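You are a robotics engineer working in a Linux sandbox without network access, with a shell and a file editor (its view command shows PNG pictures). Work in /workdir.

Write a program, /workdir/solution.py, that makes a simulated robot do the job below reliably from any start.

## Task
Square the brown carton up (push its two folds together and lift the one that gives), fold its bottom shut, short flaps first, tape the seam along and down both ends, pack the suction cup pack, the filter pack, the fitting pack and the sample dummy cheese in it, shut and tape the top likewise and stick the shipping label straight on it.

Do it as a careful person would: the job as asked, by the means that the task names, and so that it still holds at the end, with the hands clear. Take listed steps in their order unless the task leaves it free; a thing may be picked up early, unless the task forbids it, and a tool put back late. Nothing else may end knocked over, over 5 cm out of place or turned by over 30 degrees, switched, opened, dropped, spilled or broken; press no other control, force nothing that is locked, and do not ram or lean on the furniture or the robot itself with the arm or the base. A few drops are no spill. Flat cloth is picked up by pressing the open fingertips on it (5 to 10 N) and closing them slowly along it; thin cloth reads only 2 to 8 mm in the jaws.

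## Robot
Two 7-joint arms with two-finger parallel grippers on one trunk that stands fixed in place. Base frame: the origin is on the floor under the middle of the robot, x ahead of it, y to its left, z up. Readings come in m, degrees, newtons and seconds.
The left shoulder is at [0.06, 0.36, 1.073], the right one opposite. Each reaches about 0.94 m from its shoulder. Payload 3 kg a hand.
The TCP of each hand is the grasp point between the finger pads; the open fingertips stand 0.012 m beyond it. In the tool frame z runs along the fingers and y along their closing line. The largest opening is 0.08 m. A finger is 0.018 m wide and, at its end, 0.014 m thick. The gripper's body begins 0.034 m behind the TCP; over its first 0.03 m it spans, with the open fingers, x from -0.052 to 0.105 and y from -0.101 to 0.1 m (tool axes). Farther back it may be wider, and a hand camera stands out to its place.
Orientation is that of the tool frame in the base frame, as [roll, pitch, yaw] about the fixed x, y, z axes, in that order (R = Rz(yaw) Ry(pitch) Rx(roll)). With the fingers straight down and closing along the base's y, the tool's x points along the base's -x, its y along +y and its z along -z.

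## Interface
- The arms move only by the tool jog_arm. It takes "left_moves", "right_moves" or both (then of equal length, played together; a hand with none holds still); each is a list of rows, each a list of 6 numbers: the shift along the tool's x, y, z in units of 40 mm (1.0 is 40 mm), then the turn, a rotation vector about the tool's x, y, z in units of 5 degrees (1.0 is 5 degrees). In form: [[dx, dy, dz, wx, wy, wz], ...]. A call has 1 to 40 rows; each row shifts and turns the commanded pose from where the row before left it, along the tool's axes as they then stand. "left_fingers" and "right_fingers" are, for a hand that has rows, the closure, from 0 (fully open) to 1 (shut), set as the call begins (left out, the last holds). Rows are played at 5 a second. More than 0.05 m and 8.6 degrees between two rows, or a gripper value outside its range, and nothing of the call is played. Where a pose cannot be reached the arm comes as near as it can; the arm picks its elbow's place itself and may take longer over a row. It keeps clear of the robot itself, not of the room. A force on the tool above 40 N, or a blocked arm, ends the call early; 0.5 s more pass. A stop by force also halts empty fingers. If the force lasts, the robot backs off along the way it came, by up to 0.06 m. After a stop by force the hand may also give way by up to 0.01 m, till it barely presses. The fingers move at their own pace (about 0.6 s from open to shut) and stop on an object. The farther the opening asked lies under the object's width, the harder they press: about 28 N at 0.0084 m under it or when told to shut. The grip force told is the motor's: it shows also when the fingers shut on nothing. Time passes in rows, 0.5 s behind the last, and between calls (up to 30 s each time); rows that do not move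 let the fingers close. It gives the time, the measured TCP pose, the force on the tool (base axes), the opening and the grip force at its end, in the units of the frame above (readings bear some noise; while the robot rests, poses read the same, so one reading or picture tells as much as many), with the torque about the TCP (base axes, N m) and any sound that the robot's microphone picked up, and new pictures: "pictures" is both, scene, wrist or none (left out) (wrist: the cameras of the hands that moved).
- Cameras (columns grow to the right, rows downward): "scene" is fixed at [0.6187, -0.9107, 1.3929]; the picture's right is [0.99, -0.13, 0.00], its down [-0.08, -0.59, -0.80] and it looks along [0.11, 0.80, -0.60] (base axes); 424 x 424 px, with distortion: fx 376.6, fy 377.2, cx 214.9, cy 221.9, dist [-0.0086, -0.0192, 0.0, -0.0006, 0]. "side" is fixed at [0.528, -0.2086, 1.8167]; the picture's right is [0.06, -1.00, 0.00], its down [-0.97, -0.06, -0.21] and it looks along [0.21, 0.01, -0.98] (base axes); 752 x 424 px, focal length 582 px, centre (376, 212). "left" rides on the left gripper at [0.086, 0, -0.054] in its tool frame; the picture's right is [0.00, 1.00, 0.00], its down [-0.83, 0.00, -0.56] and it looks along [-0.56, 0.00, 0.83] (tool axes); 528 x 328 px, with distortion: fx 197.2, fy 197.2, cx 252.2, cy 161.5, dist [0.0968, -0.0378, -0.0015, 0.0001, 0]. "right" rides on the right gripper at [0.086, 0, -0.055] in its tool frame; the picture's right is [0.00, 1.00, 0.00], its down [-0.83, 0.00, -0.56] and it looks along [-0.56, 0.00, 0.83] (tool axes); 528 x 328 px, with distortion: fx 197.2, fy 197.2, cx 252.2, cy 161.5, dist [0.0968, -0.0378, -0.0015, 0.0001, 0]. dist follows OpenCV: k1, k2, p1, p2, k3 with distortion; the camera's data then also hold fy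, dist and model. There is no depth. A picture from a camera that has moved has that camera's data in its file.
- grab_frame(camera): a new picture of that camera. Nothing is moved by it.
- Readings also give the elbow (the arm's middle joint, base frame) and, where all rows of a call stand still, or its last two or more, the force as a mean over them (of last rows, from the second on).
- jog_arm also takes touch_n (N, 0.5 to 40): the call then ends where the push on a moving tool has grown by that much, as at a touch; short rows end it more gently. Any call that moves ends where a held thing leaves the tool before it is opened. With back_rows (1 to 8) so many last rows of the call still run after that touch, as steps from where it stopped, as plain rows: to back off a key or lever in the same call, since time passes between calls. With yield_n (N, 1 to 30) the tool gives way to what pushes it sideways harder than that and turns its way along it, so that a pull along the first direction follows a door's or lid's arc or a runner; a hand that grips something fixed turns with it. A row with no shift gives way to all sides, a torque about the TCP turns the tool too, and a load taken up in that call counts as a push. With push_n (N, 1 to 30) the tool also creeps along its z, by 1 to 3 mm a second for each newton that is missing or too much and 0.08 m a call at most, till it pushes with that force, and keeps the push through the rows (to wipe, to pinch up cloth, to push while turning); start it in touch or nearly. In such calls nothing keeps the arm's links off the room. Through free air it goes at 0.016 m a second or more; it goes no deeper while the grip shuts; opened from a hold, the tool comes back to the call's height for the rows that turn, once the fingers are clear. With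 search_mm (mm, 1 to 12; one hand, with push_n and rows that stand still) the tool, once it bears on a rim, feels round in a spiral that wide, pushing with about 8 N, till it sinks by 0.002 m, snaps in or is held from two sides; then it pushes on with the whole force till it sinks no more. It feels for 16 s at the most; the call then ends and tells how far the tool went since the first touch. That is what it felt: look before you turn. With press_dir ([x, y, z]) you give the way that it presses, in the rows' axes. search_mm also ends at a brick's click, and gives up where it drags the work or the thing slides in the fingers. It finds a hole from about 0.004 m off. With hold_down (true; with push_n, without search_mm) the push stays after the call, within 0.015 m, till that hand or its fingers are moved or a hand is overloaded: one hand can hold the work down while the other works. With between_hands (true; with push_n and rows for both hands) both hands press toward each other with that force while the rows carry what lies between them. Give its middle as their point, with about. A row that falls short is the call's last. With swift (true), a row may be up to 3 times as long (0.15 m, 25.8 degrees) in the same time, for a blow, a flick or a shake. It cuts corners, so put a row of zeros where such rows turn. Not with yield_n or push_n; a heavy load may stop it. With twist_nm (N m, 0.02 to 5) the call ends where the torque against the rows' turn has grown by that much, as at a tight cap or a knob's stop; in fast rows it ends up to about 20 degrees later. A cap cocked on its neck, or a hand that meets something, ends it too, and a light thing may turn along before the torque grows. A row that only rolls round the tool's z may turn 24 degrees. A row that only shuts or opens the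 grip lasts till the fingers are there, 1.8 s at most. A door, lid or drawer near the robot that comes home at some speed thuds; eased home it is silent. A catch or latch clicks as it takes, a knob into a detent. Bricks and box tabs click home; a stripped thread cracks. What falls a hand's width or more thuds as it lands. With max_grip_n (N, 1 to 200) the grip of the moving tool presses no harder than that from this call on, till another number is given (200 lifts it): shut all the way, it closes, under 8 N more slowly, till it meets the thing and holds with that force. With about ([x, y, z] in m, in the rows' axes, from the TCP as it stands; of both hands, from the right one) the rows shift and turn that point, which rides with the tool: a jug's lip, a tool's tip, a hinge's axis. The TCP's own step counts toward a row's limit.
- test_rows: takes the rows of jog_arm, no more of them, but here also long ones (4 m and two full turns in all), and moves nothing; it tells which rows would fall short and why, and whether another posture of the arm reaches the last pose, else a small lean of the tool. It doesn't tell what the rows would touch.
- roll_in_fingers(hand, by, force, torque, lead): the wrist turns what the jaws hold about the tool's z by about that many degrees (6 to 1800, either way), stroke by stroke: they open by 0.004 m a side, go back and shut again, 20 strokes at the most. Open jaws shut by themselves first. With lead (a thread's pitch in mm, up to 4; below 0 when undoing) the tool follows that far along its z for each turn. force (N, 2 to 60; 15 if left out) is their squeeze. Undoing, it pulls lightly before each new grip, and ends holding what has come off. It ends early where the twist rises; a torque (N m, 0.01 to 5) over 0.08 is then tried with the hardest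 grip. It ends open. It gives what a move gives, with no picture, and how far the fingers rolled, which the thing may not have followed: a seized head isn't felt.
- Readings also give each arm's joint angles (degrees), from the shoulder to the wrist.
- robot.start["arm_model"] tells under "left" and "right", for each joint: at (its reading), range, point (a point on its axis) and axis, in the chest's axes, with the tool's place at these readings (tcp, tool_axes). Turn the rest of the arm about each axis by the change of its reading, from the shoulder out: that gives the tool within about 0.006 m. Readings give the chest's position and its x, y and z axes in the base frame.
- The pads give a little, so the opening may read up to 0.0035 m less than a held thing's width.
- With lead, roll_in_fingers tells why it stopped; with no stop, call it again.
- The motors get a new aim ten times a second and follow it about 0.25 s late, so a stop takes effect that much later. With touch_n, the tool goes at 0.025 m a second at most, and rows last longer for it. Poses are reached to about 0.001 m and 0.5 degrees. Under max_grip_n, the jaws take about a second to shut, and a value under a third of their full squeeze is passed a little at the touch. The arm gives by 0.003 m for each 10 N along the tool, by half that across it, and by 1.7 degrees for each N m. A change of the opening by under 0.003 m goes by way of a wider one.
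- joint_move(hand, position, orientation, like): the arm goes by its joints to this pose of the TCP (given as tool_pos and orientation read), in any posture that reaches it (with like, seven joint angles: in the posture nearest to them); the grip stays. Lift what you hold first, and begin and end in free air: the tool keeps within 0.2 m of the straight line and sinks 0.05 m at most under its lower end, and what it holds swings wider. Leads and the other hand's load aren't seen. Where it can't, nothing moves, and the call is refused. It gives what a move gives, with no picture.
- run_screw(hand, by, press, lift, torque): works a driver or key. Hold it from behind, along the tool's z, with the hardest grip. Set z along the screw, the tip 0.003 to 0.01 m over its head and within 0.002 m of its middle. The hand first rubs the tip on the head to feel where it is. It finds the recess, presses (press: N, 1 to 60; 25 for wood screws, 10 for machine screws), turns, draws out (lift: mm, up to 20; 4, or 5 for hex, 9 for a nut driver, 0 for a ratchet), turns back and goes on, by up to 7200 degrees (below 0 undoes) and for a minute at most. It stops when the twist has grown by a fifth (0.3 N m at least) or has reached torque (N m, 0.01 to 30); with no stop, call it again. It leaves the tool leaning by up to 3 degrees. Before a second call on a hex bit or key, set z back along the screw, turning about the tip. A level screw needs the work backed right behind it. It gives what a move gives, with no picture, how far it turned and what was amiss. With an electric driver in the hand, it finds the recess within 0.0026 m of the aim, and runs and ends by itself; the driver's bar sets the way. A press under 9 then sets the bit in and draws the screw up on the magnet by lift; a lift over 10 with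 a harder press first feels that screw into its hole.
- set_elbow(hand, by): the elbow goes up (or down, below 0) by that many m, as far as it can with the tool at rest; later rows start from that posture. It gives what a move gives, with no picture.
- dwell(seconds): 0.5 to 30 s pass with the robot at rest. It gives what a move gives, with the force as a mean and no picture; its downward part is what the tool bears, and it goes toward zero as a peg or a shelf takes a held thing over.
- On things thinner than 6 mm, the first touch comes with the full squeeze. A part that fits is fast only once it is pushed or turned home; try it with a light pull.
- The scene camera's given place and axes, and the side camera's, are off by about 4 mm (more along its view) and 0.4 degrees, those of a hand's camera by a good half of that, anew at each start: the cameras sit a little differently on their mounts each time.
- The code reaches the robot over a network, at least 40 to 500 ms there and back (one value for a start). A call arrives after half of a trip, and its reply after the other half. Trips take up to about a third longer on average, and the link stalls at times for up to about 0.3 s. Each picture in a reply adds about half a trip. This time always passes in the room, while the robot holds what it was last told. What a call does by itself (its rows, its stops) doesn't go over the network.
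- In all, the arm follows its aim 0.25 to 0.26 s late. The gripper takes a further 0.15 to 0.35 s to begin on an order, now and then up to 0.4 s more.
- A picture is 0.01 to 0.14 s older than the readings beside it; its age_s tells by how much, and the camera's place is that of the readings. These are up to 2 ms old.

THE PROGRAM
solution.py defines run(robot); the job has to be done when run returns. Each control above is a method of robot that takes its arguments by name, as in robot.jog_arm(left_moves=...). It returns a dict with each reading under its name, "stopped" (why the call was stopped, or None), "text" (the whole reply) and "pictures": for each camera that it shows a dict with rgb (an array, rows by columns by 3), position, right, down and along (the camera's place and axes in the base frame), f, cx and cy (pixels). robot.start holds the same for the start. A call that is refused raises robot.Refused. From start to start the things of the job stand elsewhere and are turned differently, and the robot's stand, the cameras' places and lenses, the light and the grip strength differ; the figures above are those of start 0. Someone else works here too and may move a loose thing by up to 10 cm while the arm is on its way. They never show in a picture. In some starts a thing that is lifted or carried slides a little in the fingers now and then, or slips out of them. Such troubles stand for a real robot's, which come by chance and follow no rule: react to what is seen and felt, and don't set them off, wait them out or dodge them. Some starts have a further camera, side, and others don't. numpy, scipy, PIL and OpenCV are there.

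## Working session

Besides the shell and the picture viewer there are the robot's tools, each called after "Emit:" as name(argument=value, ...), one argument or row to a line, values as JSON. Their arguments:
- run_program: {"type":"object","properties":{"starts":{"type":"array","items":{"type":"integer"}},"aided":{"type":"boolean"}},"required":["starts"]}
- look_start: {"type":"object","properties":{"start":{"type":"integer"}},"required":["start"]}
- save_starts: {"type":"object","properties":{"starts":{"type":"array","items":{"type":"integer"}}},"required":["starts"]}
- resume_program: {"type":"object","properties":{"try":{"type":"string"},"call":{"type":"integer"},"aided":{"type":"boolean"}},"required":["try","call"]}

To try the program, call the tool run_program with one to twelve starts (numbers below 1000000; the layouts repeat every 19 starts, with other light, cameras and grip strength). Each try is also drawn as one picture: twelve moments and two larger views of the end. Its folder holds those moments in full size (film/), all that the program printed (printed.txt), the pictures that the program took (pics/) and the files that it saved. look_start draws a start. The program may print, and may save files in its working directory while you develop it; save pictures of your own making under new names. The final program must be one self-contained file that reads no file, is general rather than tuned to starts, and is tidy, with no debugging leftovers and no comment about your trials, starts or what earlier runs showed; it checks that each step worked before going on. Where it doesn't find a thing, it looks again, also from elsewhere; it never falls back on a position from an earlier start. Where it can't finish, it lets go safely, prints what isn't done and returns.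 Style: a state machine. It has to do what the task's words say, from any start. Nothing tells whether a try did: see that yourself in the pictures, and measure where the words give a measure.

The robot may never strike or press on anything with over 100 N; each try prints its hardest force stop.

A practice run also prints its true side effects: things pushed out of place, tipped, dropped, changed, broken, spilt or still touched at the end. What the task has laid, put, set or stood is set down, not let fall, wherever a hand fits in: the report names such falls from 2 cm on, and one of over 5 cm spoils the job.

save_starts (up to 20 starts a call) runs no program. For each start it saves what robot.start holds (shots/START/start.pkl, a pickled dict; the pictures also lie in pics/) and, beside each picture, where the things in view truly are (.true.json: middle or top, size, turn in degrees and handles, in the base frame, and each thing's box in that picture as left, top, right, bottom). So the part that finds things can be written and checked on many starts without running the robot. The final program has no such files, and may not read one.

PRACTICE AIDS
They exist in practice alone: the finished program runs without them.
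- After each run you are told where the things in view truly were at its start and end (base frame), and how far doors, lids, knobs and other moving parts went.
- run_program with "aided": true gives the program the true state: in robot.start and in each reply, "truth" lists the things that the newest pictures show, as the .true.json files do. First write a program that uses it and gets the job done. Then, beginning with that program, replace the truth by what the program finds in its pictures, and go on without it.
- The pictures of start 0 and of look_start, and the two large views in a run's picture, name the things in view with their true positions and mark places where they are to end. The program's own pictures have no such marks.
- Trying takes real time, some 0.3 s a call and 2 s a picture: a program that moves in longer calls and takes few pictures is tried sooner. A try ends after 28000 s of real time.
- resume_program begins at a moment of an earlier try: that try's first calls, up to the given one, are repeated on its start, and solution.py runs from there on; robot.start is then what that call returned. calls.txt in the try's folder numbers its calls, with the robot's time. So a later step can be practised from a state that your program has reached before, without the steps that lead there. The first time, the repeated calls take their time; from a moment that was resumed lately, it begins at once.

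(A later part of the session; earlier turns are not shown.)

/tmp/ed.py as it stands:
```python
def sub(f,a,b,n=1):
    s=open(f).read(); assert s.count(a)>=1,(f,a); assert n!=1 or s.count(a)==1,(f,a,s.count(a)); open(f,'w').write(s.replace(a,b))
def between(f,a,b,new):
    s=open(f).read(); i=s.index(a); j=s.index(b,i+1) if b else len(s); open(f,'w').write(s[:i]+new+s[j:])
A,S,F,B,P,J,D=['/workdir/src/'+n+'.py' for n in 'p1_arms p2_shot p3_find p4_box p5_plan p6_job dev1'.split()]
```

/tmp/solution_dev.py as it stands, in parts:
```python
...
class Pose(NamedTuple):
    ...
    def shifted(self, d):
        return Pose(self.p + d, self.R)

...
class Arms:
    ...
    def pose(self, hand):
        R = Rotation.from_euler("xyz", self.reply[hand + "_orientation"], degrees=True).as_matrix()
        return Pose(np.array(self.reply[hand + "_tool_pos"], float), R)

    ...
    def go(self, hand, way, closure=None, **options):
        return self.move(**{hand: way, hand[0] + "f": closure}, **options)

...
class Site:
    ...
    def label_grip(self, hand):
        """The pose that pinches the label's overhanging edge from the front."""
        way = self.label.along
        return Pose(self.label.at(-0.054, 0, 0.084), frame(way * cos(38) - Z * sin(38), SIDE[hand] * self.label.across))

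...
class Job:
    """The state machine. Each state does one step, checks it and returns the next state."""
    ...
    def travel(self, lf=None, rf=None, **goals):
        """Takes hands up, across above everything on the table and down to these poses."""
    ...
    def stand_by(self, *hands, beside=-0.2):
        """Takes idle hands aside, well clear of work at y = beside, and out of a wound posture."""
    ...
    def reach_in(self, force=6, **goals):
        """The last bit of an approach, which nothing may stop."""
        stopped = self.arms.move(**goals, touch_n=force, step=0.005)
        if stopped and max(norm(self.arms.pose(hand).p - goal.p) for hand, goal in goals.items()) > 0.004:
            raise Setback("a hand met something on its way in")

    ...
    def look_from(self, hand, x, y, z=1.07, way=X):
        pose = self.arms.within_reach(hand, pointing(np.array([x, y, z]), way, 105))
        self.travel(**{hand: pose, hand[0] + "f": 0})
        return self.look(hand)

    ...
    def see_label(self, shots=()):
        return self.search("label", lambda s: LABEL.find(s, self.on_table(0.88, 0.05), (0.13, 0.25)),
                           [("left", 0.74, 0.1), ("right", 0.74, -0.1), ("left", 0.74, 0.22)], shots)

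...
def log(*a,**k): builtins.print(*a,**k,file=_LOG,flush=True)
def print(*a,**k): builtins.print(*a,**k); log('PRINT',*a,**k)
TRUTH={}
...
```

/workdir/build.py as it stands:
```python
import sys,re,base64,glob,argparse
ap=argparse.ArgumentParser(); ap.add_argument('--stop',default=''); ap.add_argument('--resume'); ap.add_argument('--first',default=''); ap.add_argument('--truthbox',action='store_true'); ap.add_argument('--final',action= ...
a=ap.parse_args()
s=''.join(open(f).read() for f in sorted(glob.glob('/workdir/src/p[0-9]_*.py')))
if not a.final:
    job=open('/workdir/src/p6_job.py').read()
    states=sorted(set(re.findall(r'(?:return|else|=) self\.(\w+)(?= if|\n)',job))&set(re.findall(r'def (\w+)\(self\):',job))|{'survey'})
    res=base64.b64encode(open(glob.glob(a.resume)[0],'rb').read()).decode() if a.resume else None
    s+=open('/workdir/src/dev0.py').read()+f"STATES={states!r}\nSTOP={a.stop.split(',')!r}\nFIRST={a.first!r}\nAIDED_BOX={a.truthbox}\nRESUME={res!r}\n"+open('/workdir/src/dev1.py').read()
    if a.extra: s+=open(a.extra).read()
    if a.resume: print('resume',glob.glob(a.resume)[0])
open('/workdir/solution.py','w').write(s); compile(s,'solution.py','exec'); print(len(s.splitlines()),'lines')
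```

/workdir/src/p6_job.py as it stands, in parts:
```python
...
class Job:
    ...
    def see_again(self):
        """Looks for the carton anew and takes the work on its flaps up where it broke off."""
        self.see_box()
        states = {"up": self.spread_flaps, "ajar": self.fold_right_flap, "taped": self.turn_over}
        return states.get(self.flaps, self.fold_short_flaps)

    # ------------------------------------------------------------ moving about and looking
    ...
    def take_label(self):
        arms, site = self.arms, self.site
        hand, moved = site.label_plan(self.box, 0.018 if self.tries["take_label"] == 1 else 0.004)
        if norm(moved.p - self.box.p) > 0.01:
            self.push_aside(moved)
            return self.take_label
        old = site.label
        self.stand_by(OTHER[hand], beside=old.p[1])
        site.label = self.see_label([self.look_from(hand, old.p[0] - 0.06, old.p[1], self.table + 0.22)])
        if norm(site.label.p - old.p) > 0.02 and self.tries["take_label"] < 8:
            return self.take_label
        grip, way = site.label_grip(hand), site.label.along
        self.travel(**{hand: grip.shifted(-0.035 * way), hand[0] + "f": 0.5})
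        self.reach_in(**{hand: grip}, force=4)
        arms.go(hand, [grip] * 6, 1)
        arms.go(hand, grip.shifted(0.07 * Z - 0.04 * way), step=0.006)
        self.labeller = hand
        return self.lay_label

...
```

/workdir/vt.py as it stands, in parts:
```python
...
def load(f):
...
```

View /workdir/v/a.png

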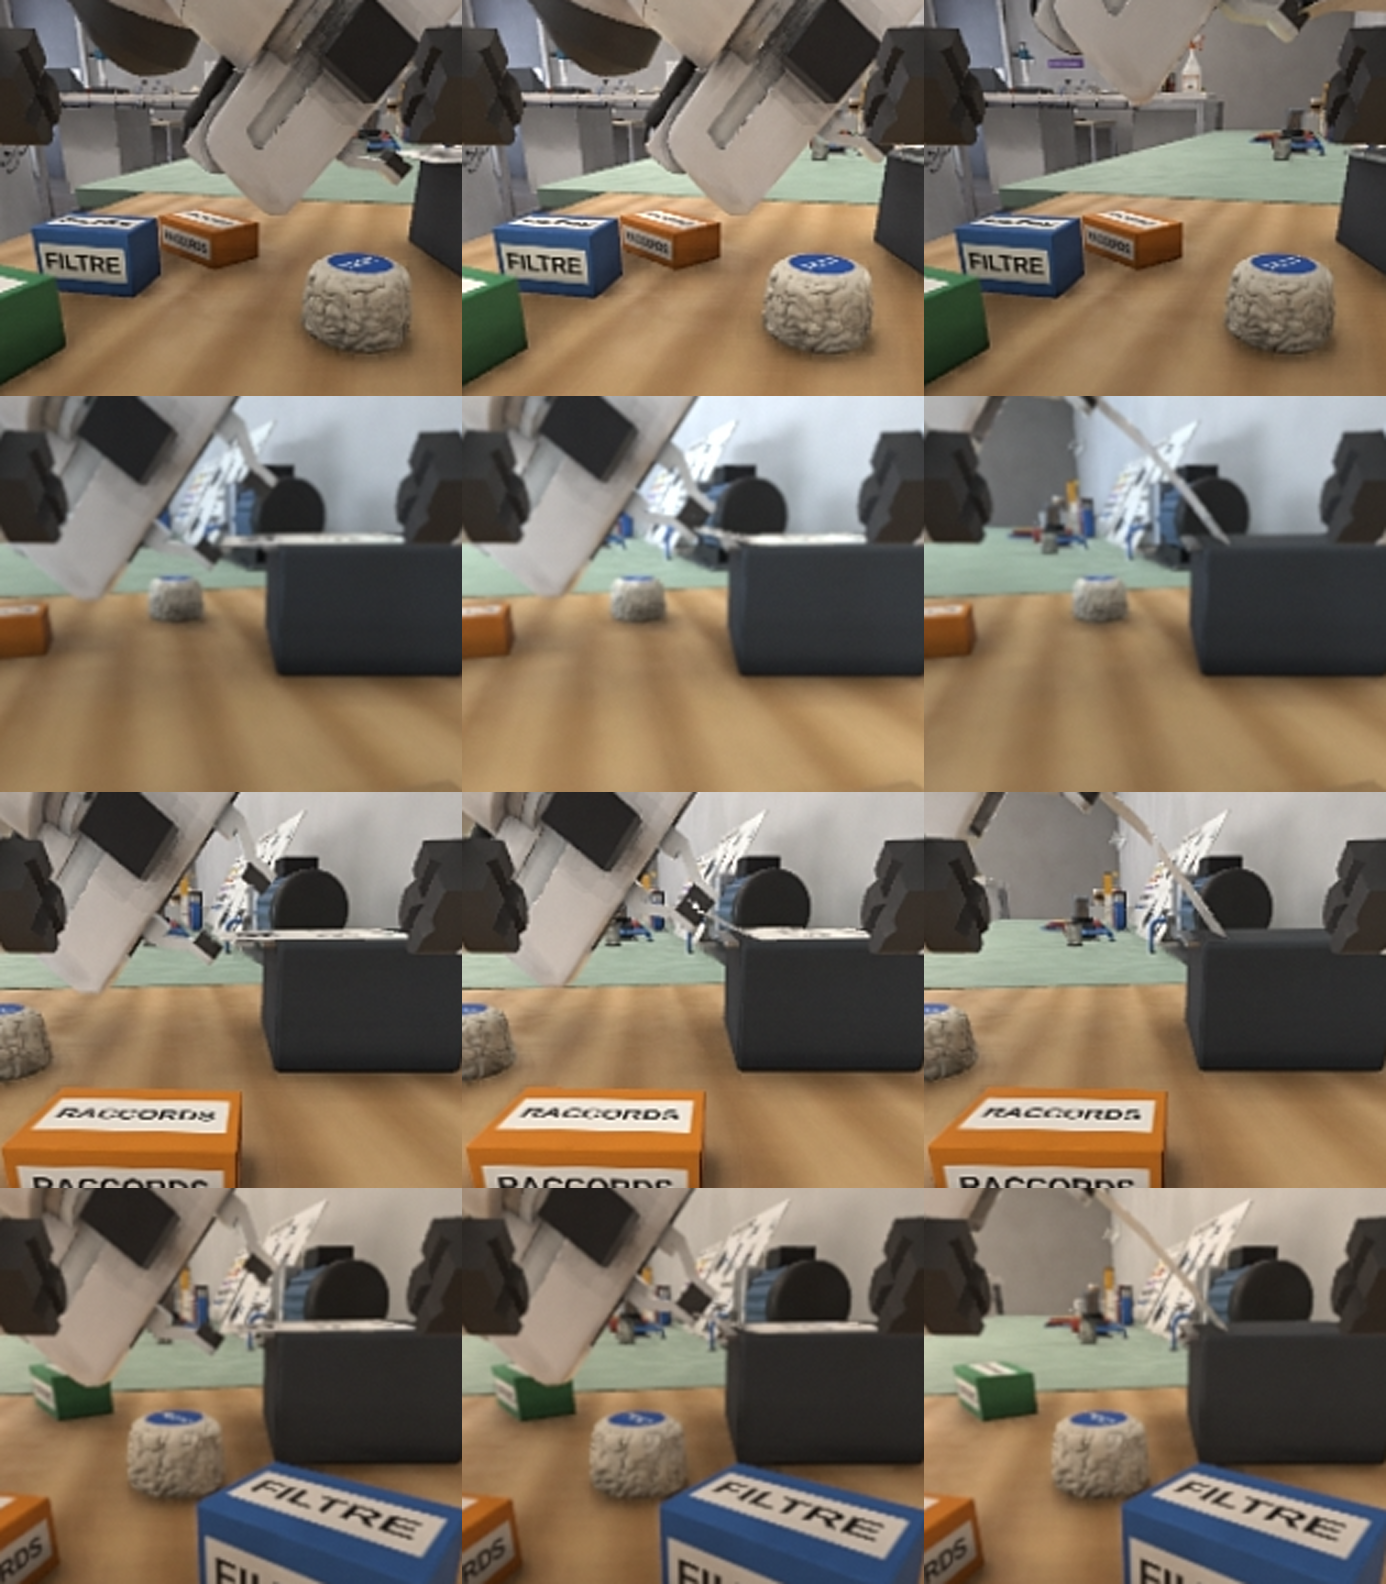

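```bash
cd /workdir; python3 - <<'E'
exec(open('/tmp/ed.py').read())
sub(J,'''        arms.go(hand, [grip] * 6, 1)
        arms.go(hand, grip.shifted(0.07 * Z - 0.04 * way), step=0.006)
''','''        # The jaws tilt the stiff label, so they rise before they shut, lest they lever it against the feeder.
        arms.grip(hand, 0.875)
        arms.go(hand, grip.shifted(0.014 * Z + 0.003 * way), step=0.005)
        arms.grip(hand, 1)
        arms.go(hand, grip.shifted(0.07 * Z - 0.04 * way), step=0.006)
''')
sub(J,'''        states = {"up": self.spread_flaps, "ajar": self.fold_right_flap, "taped": self.turn_over}
        return states.get(self.flaps, self.fold_short_flaps)
''','''        return {"ajar": self.fold_right_flap, "taped": self.turn_over}.get(self.flaps, self.spread_flaps)
''')
E
cat > /tmp/lb.py <<'E'

def _probe(self):
    arms,site=self.arms,self.site
    self.cruise=self.table+0.24
    site.label = self.see_label([self.look_from('left', site.label.p[0] - 0.06, site.label.p[1], self.table + 0.22)])
    L=site.label; way=L.along; hand='left'
    grip=site.label_grip('left')
    log('OFFSET',grip.p)
    self.stand_by('right',beside=L.p[1])
    self.travel(left=grip.shifted(-0.035*way),lf=0.5)
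    self.reach_in(left=grip,force=12)
    arms.grip(hand, 0.875)
    arms.go(hand, grip.shifted(0.014 * Z + 0.003 * way), step=0.005)
    arms.grip(hand, 1)
    arms.go(hand, grip.shifted(0.07 * Z - 0.04 * way), step=0.006)
    self.robot.grab_frame(camera='scene'); t=TRUTH['shipping label']; P=arms.pose(hand)
    log('LABEL',P.R.T@(np.array(t['centre'])-P.p),t['tilt'],t['yaw'],L.yaw)
    return None
_probe.__name__='clear_room'
Job.clear_room=_probe
E
python3 build.py --extra /tmp/lb.py
rm -f v/a.png; python3 - <<'E'
import cv2,glob,numpy as np,pickle,os,re
rows=[]
for r in ('057_start96','057_start97','056_start99','056_start100','057_start102'):
    L=open('runs/%s/log.txt'%r).read()
    ns=re.findall(r"# (\d+) look right \['see_fallen_gun'",L)
    print(r,ns[:6],re.findall('fallen gun.*',L)[:3])
    ims=[]
    for n in (ns+ns[-1:]*3)[:3]:
        p=pickle.load(open('runs/%s/shot_%03d_right.pkl'%(r,int(n)),'rb')); im=cv2.imdecode(p['rgb'],1)[:,:,::-1]
        ims.append(im[::-1,::-1][:290])
    rows.append(np.hstack(ims))
cv2.imwrite('v/a.png',np.vstack(rows))
E
```

```text
2338 lines
057_start96 ['154', '156', '164', '166', '174', '176'] ['fallen gun (array([ 0.965, -0.002]), -151, -1) None', 'fallen gun (array([ 0.965, -0.002]), -151, -1) None', 'fallen gun (array([ 0.963, -0.004]), -150, -1) None']
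057_start97 ['119', '121', '123', '125', '133', '135'] ['fallen gun None None', 'fallen gun None None', 'fallen gun (array([ 0.9726, -0.1825]), 123, 1) None']
056_start99 ['114', '116', '118', '120', '122', '129'] ['fallen gun None None', 'fallen gun None None', 'fallen gun None None']
056_start100 ['152', '154', '156', '158', '160', '167'] ['fallen gun None None', 'fallen gun None None', 'fallen gun None None']
057_start102 ['125', '127', '138', '140', '151', '153'] ['fallen gun (array([ 0.855, -0.258]), -99, -1) None', 'fallen gun (array([ 0.855, -0.258]), -99, -1) None', 'fallen gun (array([ 0.855, -0.254]), -100, -1) None']
```

View /workdir/v/a.png

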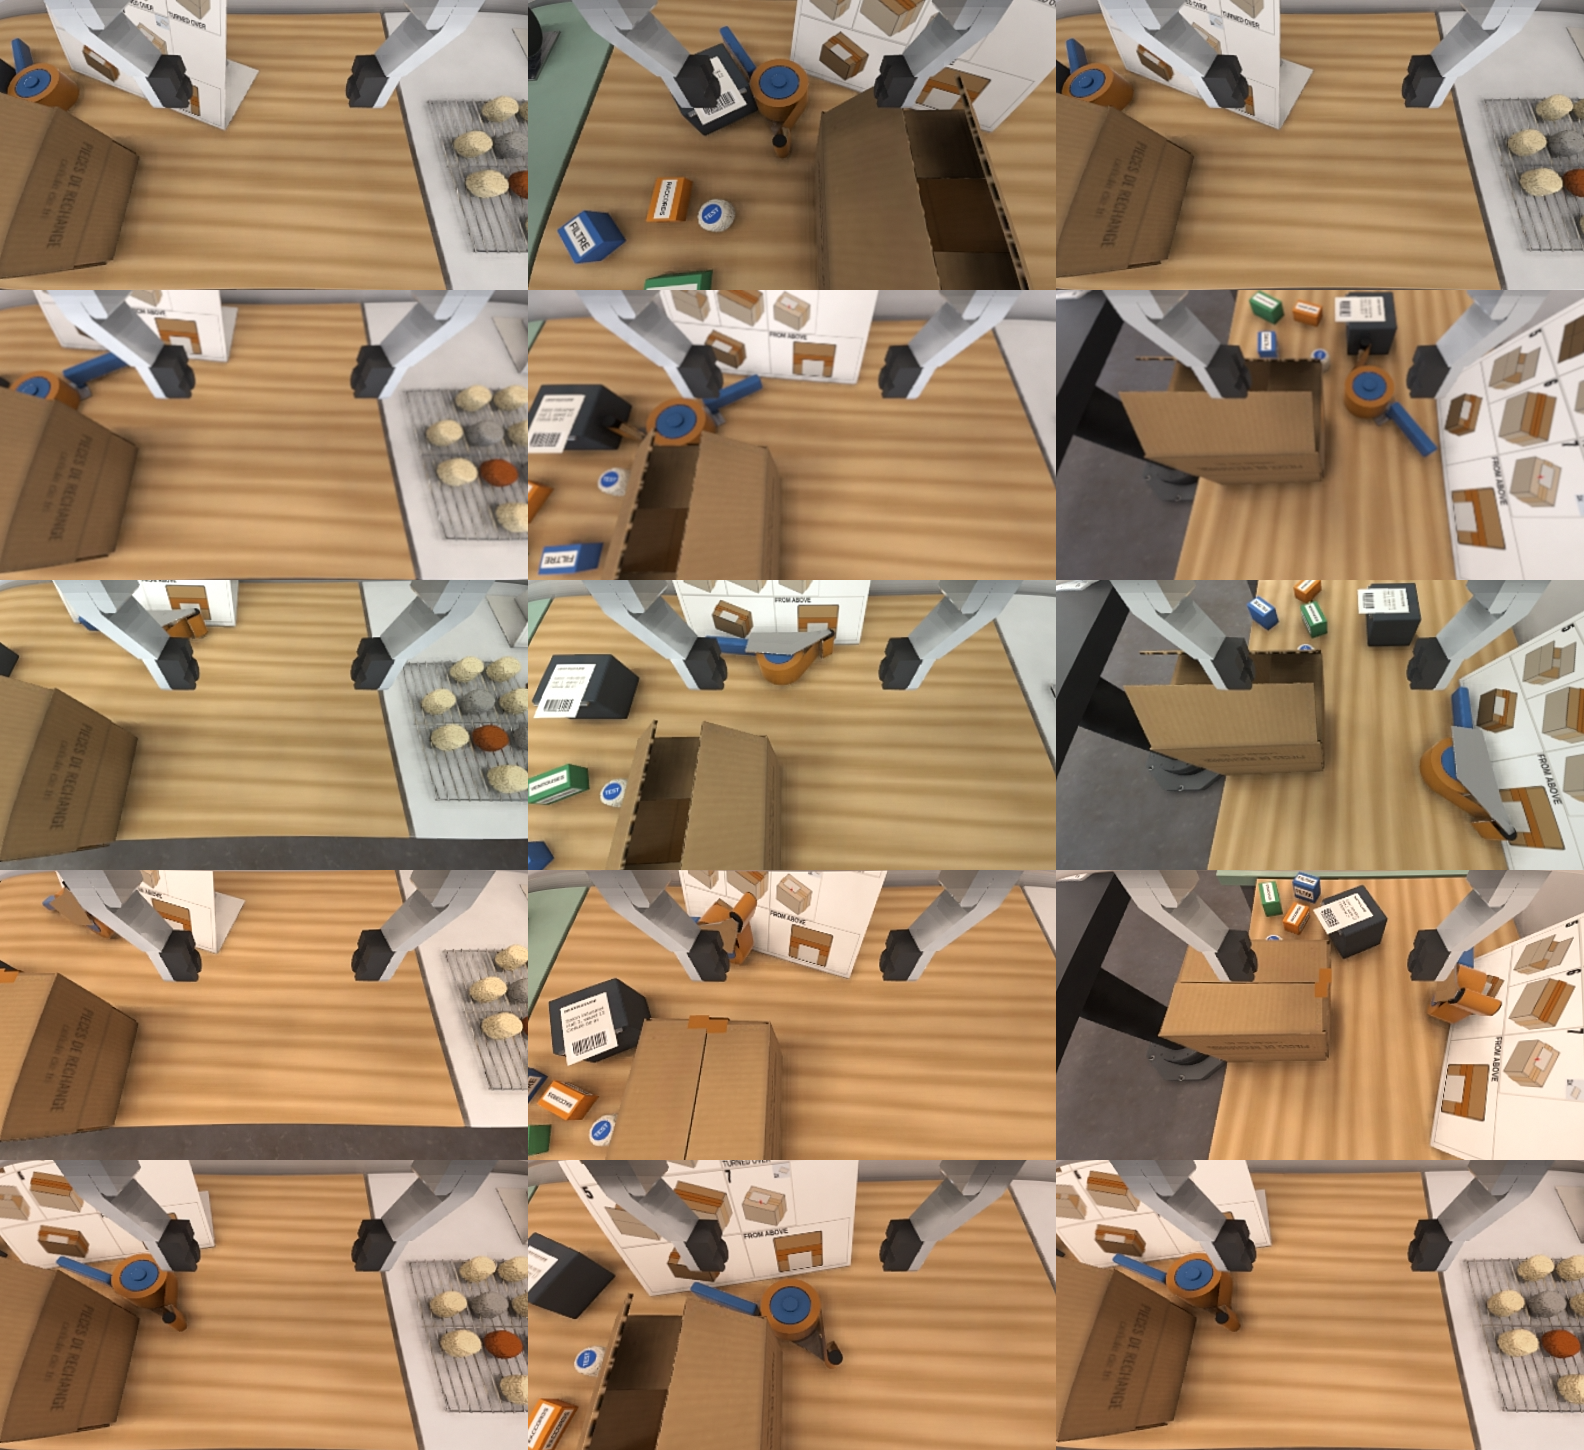

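Emit:
run_program(
  starts=[108,110,111,109],
  aided=true,
)

```text
start 108: the program ran to its end; ended at 40 s after 20 calls; force stops 0; side effects: sp label is still touched; picture: runs/062_start108/film.png
truly, at the start (base frame, m): brown carton middle [0.671, -0.153, 0.742], turned -91.0 degrees; suction cup pack middle [0.651, 0.006, 0.758], turned 170.0 degrees; brown carton inside top [0.629, -0.152, 0.818], turned -91.0 degrees; filter pack middle [0.663, 0.101, 0.76], turned 3.0 degrees; fitting pack middle [0.707, 0.178, 0.754], turned -33.0 degrees; sample dummy cheese middle [0.82, 0.076, 0.758], turned 52.0 degrees; shipping label middle [0.898, 0.204, 0.815], turned -73.0 degrees; brown carton back bottom flap middle [0.581, -0.301, 0.751], turned to 0.0 degrees (shut 90.0, open 0.0); brown carton back wall middle [0.667, -0.303, 0.751], turned to 178.0 degrees (shut 90.0, open 0.0); brown carton right bottom flap middle [0.584, -0.331, 0.744], turned to -0.0 degrees (shut 90.0, open 0.0); brown carton front bottom flap middle [0.585, -0.151, 0.742], turned to 0.0 degrees (shut 90.0, open 0.0); brown carton right wall middle [0.667, -0.333, 0.744], turned to 2.0 degrees (shut 90.0, open 0.0); brown carton left bottom flap middle [0.589, -0.121, 0.748], turned to 0.0 degrees (shut 90.0, open 0.0); brown carton left wall middle [0.672, -0.123, 0.748], turned to 2.0 degrees (shut 90.0, open 0.0); brown carton back top flap middle [0.754, -0.305, 0.751], turned to 0.0 degrees (shut 90.0, open 0.0); brown carton right top flap middle [0.749, -0.335, 0.744], turned to -0.0 degrees (shut 90.0, open 0.0)
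truly, at the end (base frame, m): brown carton middle [0.671, -0.153, 0.742], turned -91.0 degrees; suction cup pack middle [0.651, 0.006, 0.758], turned 170.0 degrees; brown carton inside top [0.629, -0.152, 0.818], turned -91.0 degrees; filter pack middle [0.663, 0.101, 0.76], turned 3.0 degrees; fitting pack middle [0.707, 0.178, 0.754], turned -33.0 degrees; sample dummy cheese middle [0.82, 0.076, 0.758], turned 52.0 degrees; shipping label middle [0.851, 0.189, 0.854], turned -73.0 degrees; label feeder middle [0.924, 0.211, 0.777], turned -73.0 degrees; brown carton left top flap middle [0.754, -0.125, 0.748], turned to 0.0 degrees (shut 90.0, open 0.0); brown carton left wall middle [0.672, -0.123, 0.748], turned to 2.0 degrees (shut 90.0, open 0.0); brown carton front top flap middle [0.757, -0.155, 0.742], turned to 0.0 degrees (shut 90.0, open 0.0); blue tape gun middle [0.836, -0.548, 0.769], turned -4.0 degrees; brown carton left bottom flap middle [0.589, -0.121, 0.748], turned to 0.0 degrees (shut 90.0, open 0.0); small round dummy cheese middle [0.718, -0.882, 0.771], turned -69.0 degrees; brown carton front bottom flap middle [0.585, -0.151, 0.742], turned to 0.0 degrees (shut 90.0, open 0.0); brown carton right wall middle [0.667, -0.333, 0.744], turned to 2.0 degrees (shut 90.0, open 0.0)
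truly, parts that move: brown carton back bottom flap turns from 90 (shut) to 0 (open) degrees: 0 at the start, 0 to 0 on the way, 0 at the end; brown carton back wall turns from 90 (shut) to 0 (open) degrees: 178 at the start, 178 to 178 on the way, 178 at the end; brown carton right bottom flap turns from 90 (shut) to 0 (open) degrees: -0 at the start, -0 to -0 on the way, -0 at the end; brown carton front bottom flap turns from 90 (shut) to 0 (open) degrees: 0 at the start, 0 to 0 on the way, 0 at the end; brown carton right wall turns from 90 (shut) to 0 (open) degrees: 2 at the start, 2 to 2 on the way, 2 at the end; brown carton left bottom flap turns from 90 (shut) to 0 (open) degrees: 0 at the start, 0 to 0 on the way, 0 at the end; brown carton left wall turns from 90 (shut) to 0 (open) degrees: 2 at the start, 2 to 2 on the way, 2 at the end; brown carton back top flap turns from 90 (shut) to 0 (open) degrees: 0 at the start, 0 to 0 on the way, 0 at the end
Not done: square the carton up; shut and tape its bottom; pack the suction cup pack; pack the filter pack; pack the fitting pack; pack the sample dummy cheese; shut and tape its top; stick the label on

start 110: the program ran to its end; ended at 51 s after 22 calls; force stops 0; side effects: sp label is still touched; picture: runs/062_start110/film.png
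truly, at the start (base frame, m): brown carton middle [0.764, -0.225, 0.742], turned -88.0 degrees; suction cup pack middle [0.646, -0.059, 0.758], turned 93.0 degrees; brown carton inside top [0.721, -0.226, 0.818], turned -88.0 degrees; filter pack middle [0.608, 0.171, 0.76], turned -109.0 degrees; fitting pack middle [0.691, 0.106, 0.754], turned -179.0 degrees; sample dummy cheese middle [0.827, 0.176, 0.758], turned -112.0 degrees; shipping label middle [0.902, 0.055, 0.815], turned -105.0 degrees; brown carton front bottom flap middle [0.677, -0.228, 0.742], turned to 0.0 degrees (shut 90.0, open 0.0); brown carton left bottom flap middle [0.68, -0.198, 0.748], turned to 0.0 degrees (shut 90.0, open 0.0); brown carton back bottom flap middle [0.683, -0.378, 0.751], turned to 0.0 degrees (shut 90.0, open 0.0); brown carton right bottom flap middle [0.688, -0.408, 0.744], turned to -0.0 degrees (shut 90.0, open 0.0); brown carton left wall middle [0.762, -0.195, 0.748], turned to 2.0 degrees (shut 90.0, open 0.0); brown carton back wall middle [0.77, -0.375, 0.751], turned to 178.0 degrees (shut 90.0, open 0.0); brown carton right wall middle [0.771, -0.405, 0.744], turned to 2.0 degrees (shut 90.0, open 0.0)
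truly, at the end (base frame, m): brown carton middle [0.764, -0.225, 0.742], turned -88.0 degrees; suction cup pack middle [0.646, -0.059, 0.758], turned 93.0 degrees; brown carton inside top [0.722, -0.226, 0.818], turned -88.0 degrees; filter pack middle [0.608, 0.171, 0.76], turned -109.0 degrees; fitting pack middle [0.691, 0.106, 0.754], turned -179.0 degrees; sample dummy cheese middle [0.827, 0.176, 0.758], turned -112.0 degrees; shipping label middle [0.853, 0.068, 0.854], turned -104.0 degrees; label feeder middle [0.927, 0.048, 0.777], turned -105.0 degrees; brown carton left top flap middle [0.845, -0.191, 0.748], turned to 0.0 degrees (shut 90.0, open 0.0); brown carton left wall middle [0.763, -0.195, 0.748], turned to 2.0 degrees (shut 90.0, open 0.0); brown carton front top flap middle [0.85, -0.221, 0.742], turned to 0.1 degrees (shut 90.0, open 0.0); brown carton left bottom flap middle [0.68, -0.198, 0.748], turned to 0.0 degrees (shut 90.0, open 0.0); blue tape gun middle [0.795, -0.563, 0.769], turned -1.0 degrees; brown carton front bottom flap middle [0.678, -0.228, 0.742], turned to 0.0 degrees (shut 90.0, open 0.0); brown carton back bottom flap middle [0.684, -0.378, 0.751], turned to 0.0 degrees (shut 90.0, open 0.0); brown carton back wall middle [0.77, -0.375, 0.751], turned to 178.0 degrees (shut 90.0, open 0.0)
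truly, parts that move: brown carton front bottom flap turns from 90 (shut) to 0 (open) degrees: 0 at the start, 0 to 0 on the way, 0 at the end; brown carton left bottom flap turns from 90 (shut) to 0 (open) degrees: 0 at the start, 0 to 0 on the way, 0 at the end; brown carton back bottom flap turns from 90 (shut) to 0 (open) degrees: 0 at the start, 0 to 0 on the way, 0 at the end; brown carton right bottom flap turns from 90 (shut) to 0 (open) degrees: -0 at the start, -0 to -0 on the way, -0 at the end; brown carton left wall turns from 90 (shut) to 0 (open) degrees: 2 at the start, 2 to 2 on the way, 2 at the end; brown carton back wall turns from 90 (shut) to 0 (open) degrees: 178 at the start, 178 to 178 on the way, 178 at the end; brown carton right wall turns from 90 (shut) to 0 (open) degrees: 2 at the start, 2 to 2 on the way, 2 at the end; brown carton right top flap turns from 90 (shut) to 0 (open) degrees: -0 at the start, -0 to -0 on the way, -0 at the end
Not done: square the carton up; shut and tape its bottom; pack the suction cup pack; pack the filter pack; pack the fitting pack; pack the sample dummy cheese; shut and tape its top; stick the label on

start 111: the program ran to its end; ended at 53 s after 20 calls; force stops 0; side effects: sp label is still touched; picture: runs/062_start111/film.png
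truly, at the start (base frame, m): brown carton middle [0.738, -0.223, 0.742], turned -118.0 degrees; suction cup pack middle [0.696, 0.247, 0.758], turned -66.0 degrees; brown carton inside top [0.7, -0.203, 0.818], turned -118.0 degrees; filter pack middle [0.811, -0.056, 0.76], turned -48.0 degrees; fitting pack middle [0.693, -0.03, 0.754], turned 65.0 degrees; sample dummy cheese middle [0.776, 0.063, 0.758], turned -62.0 degrees; shipping label middle [0.869, 0.128, 0.815], turned -101.0 degrees; brown carton back bottom flap middle [0.592, -0.315, 0.751], turned to 0.0 degrees (shut 90.0, open 0.0); brown carton back wall middle [0.668, -0.355, 0.751], turned to 178.0 degrees (shut 90.0, open 0.0); brown carton right bottom flap middle [0.581, -0.344, 0.744], turned to -0.0 degrees (shut 90.0, open 0.0); brown carton right wall middle [0.654, -0.382, 0.744], turned to 2.0 degrees (shut 90.0, open 0.0); brown carton front bottom flap middle [0.661, -0.182, 0.742], turned to 0.0 degrees (shut 90.0, open 0.0); brown carton back top flap middle [0.745, -0.395, 0.751], turned to 0.0 degrees (shut 90.0, open 0.0); brown carton left bottom flap middle [0.679, -0.158, 0.748], turned to 0.0 degrees (shut 90.0, open 0.0); brown carton right top flap middle [0.727, -0.42, 0.744], turned to -0.0 degrees (shut 90.0, open 0.0); brown carton left wall middle [0.752, -0.196, 0.748], turned to 2.0 degrees (shut 90.0, open 0.0)
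truly, at the end (base frame, m): brown carton middle [0.738, -0.223, 0.742], turned -118.0 degrees; suction cup pack middle [0.696, 0.247, 0.758], turned -66.0 degrees; brown carton inside top [0.7, -0.203, 0.818], turned -118.0 degrees; filter pack middle [0.811, -0.056, 0.76], turned -48.0 degrees; fitting pack middle [0.693, -0.03, 0.754], turned 65.0 degrees; sample dummy cheese middle [0.776, 0.063, 0.758], turned -62.0 degrees; shipping label middle [0.819, 0.139, 0.854], turned -100.0 degrees; label feeder middle [0.894, 0.123, 0.777], turned -101.0 degrees; blue tape gun middle [0.746, -0.679, 0.769], turned 23.0 degrees; brown carton left bottom flap middle [0.679, -0.158, 0.748], turned to 0.0 degrees (shut 90.0, open 0.0); brown carton left wall middle [0.752, -0.196, 0.748], turned to 2.0 degrees (shut 90.0, open 0.0); brown carton front bottom flap middle [0.661, -0.182, 0.742], turned to 0.0 degrees (shut 90.0, open 0.0); brown carton right top flap middle [0.727, -0.42, 0.744], turned to -0.0 degrees (shut 90.0, open 0.0); brown carton back top flap middle [0.744, -0.395, 0.751], turned to 0.0 degrees (shut 90.0, open 0.0); brown carton right wall middle [0.654, -0.382, 0.744], turned to 2.0 degrees (shut 90.0, open 0.0); brown carton left top flap middle [0.825, -0.234, 0.748], turned to 0.0 degrees (shut 90.0, open 0.0)
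truly, parts that move: brown carton back bottom flap turns from 90 (shut) to 0 (open) degrees: 0 at the start, 0 to 0 on the way, 0 at the end; brown carton back wall turns from 90 (shut) to 0 (open) degrees: 178 at the start, 178 to 178 on the way, 178 at the end; brown carton right bottom flap turns from 90 (shut) to 0 (open) degrees: -0 at the start, -0 to -0 on the way, -0 at the end; brown carton right wall turns from 90 (shut) to 0 (open) degrees: 2 at the start, 2 to 2 on the way, 2 at the end; brown carton front bottom flap turns from 90 (shut) to 0 (open) degrees: 0 at the start, 0 to 0 on the way, 0 at the end; brown carton back top flap turns from 90 (shut) to 0 (open) degrees: 0 at the start, 0 to 0 on the way, 0 at the end; brown carton left bottom flap turns from 90 (shut) to 0 (open) degrees: 0 at the start, 0 to 0 on the way, 0 at the end; brown carton right top flap turns from 90 (shut) to 0 (open) degrees: -0 at the start, -0 to -0 on the way, -0 at the end
Not done: square the carton up; shut and tape its bottom; pack the suction cup pack; pack the filter pack; pack the fitting pack; pack the sample dummy cheese; shut and tape its top; stick the label on

start 109: the program ran to its end; ended at 44 s after 20 calls; force stops 0; side effects: sp label is still touched; picture: runs/062_start109/film.png
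truly, at the start (base frame, m): brown carton middle [0.771, -0.292, 0.742], turned -80.0 degrees; suction cup pack middle [0.606, 0.098, 0.758], turned 118.0 degrees; brown carton inside top [0.73, -0.299, 0.818], turned -80.0 degrees; filter pack middle [0.666, -0.034, 0.76], turned 58.0 degrees; fitting pack middle [0.809, -0.08, 0.754], turned -12.0 degrees; sample dummy cheese middle [0.725, 0.052, 0.758], turned 159.0 degrees; shipping label middle [0.916, 0.072, 0.815], turned -99.0 degrees; brown carton left bottom flap middle [0.685, -0.277, 0.748], turned to 0.0 degrees (shut 90.0, open 0.0); brown carton front bottom flap middle [0.686, -0.307, 0.742], turned to 0.0 degrees (shut 90.0, open 0.0); brown carton back bottom flap middle [0.713, -0.454, 0.751], turned to 0.0 degrees (shut 90.0, open 0.0); brown carton right bottom flap middle [0.722, -0.483, 0.744], turned to -0.0 degrees (shut 90.0, open 0.0); brown carton left wall middle [0.766, -0.262, 0.748], turned to 2.0 degrees (shut 90.0, open 0.0); brown carton back wall middle [0.798, -0.439, 0.751], turned to 178.0 degrees (shut 90.0, open 0.0); brown carton left top flap middle [0.847, -0.247, 0.748], turned to 0.0 degrees (shut 90.0, open 0.0)
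truly, at the end (base frame, m): brown carton middle [0.772, -0.292, 0.742], turned -80.0 degrees; suction cup pack middle [0.606, 0.098, 0.758], turned 118.0 degrees; brown carton inside top [0.73, -0.299, 0.818], turned -80.0 degrees; filter pack middle [0.666, -0.034, 0.76], turned 58.0 degrees; fitting pack middle [0.809, -0.08, 0.754], turned -12.0 degrees; sample dummy cheese middle [0.725, 0.052, 0.758], turned 159.0 degrees; shipping label middle [0.865, 0.079, 0.855], turned -99.0 degrees; label feeder middle [0.942, 0.068, 0.777], turned -99.0 degrees; brown carton back bottom flap middle [0.713, -0.455, 0.751], turned to 0.0 degrees (shut 90.0, open 0.0); brown carton left top flap middle [0.848, -0.247, 0.748], turned to 0.0 degrees (shut 90.0, open 0.0); brown carton left wall middle [0.766, -0.262, 0.748], turned to 2.0 degrees (shut 90.0, open 0.0); blue tape gun middle [0.859, -0.645, 0.769], turned -9.0 degrees; brown carton back wall middle [0.798, -0.439, 0.751], turned to 178.0 degrees (shut 90.0, open 0.0); brown carton front top flap middle [0.857, -0.276, 0.742], turned to 0.0 degrees (shut 90.0, open 0.0); brown carton left bottom flap middle [0.685, -0.277, 0.748], turned to 0.0 degrees (shut 90.0, open 0.0); brown carton back top flap middle [0.883, -0.424, 0.751], turned to 0.0 degrees (shut 90.0, open 0.0)
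truly, parts that move: brown carton left bottom flap turns from 90 (shut) to 0 (open) degrees: 0 at the start, 0 to 0 on the way, 0 at the end; brown carton front bottom flap turns from 90 (shut) to 0 (open) degrees: 0 at the start, 0 to 0 on the way, 0 at the end; brown carton back bottom flap turns from 90 (shut) to 0 (open) degrees: 0 at the start, 0 to 0 on the way, 0 at the end; brown carton right bottom flap turns from 90 (shut) to 0 (open) degrees: -0 at the start, -0 to -0 on the way, -0 at the end; brown carton left wall turns from 90 (shut) to 0 (open) degrees: 2 at the start, 2 to 2 on the way, 2 at the end; brown carton back wall turns from 90 (shut) to 0 (open) degrees: 178 at the start, 178 to 178 on the way, 178 at the end; brown carton left top flap turns from 90 (shut) to 0 (open) degrees: 0 at the start, 0 to 0 on the way, 0 at the end; brown carton back top flap turns from 90 (shut) to 0 (open) degrees: 0 at the start, 0 to 0 on the way, 0 at the end
Not done: square the carton up; shut and tape its bottom; pack the suction cup pack; pack the filter pack; pack the fitting pack; pack the sample dummy cheese; shut and tape its top; stick the label on
```

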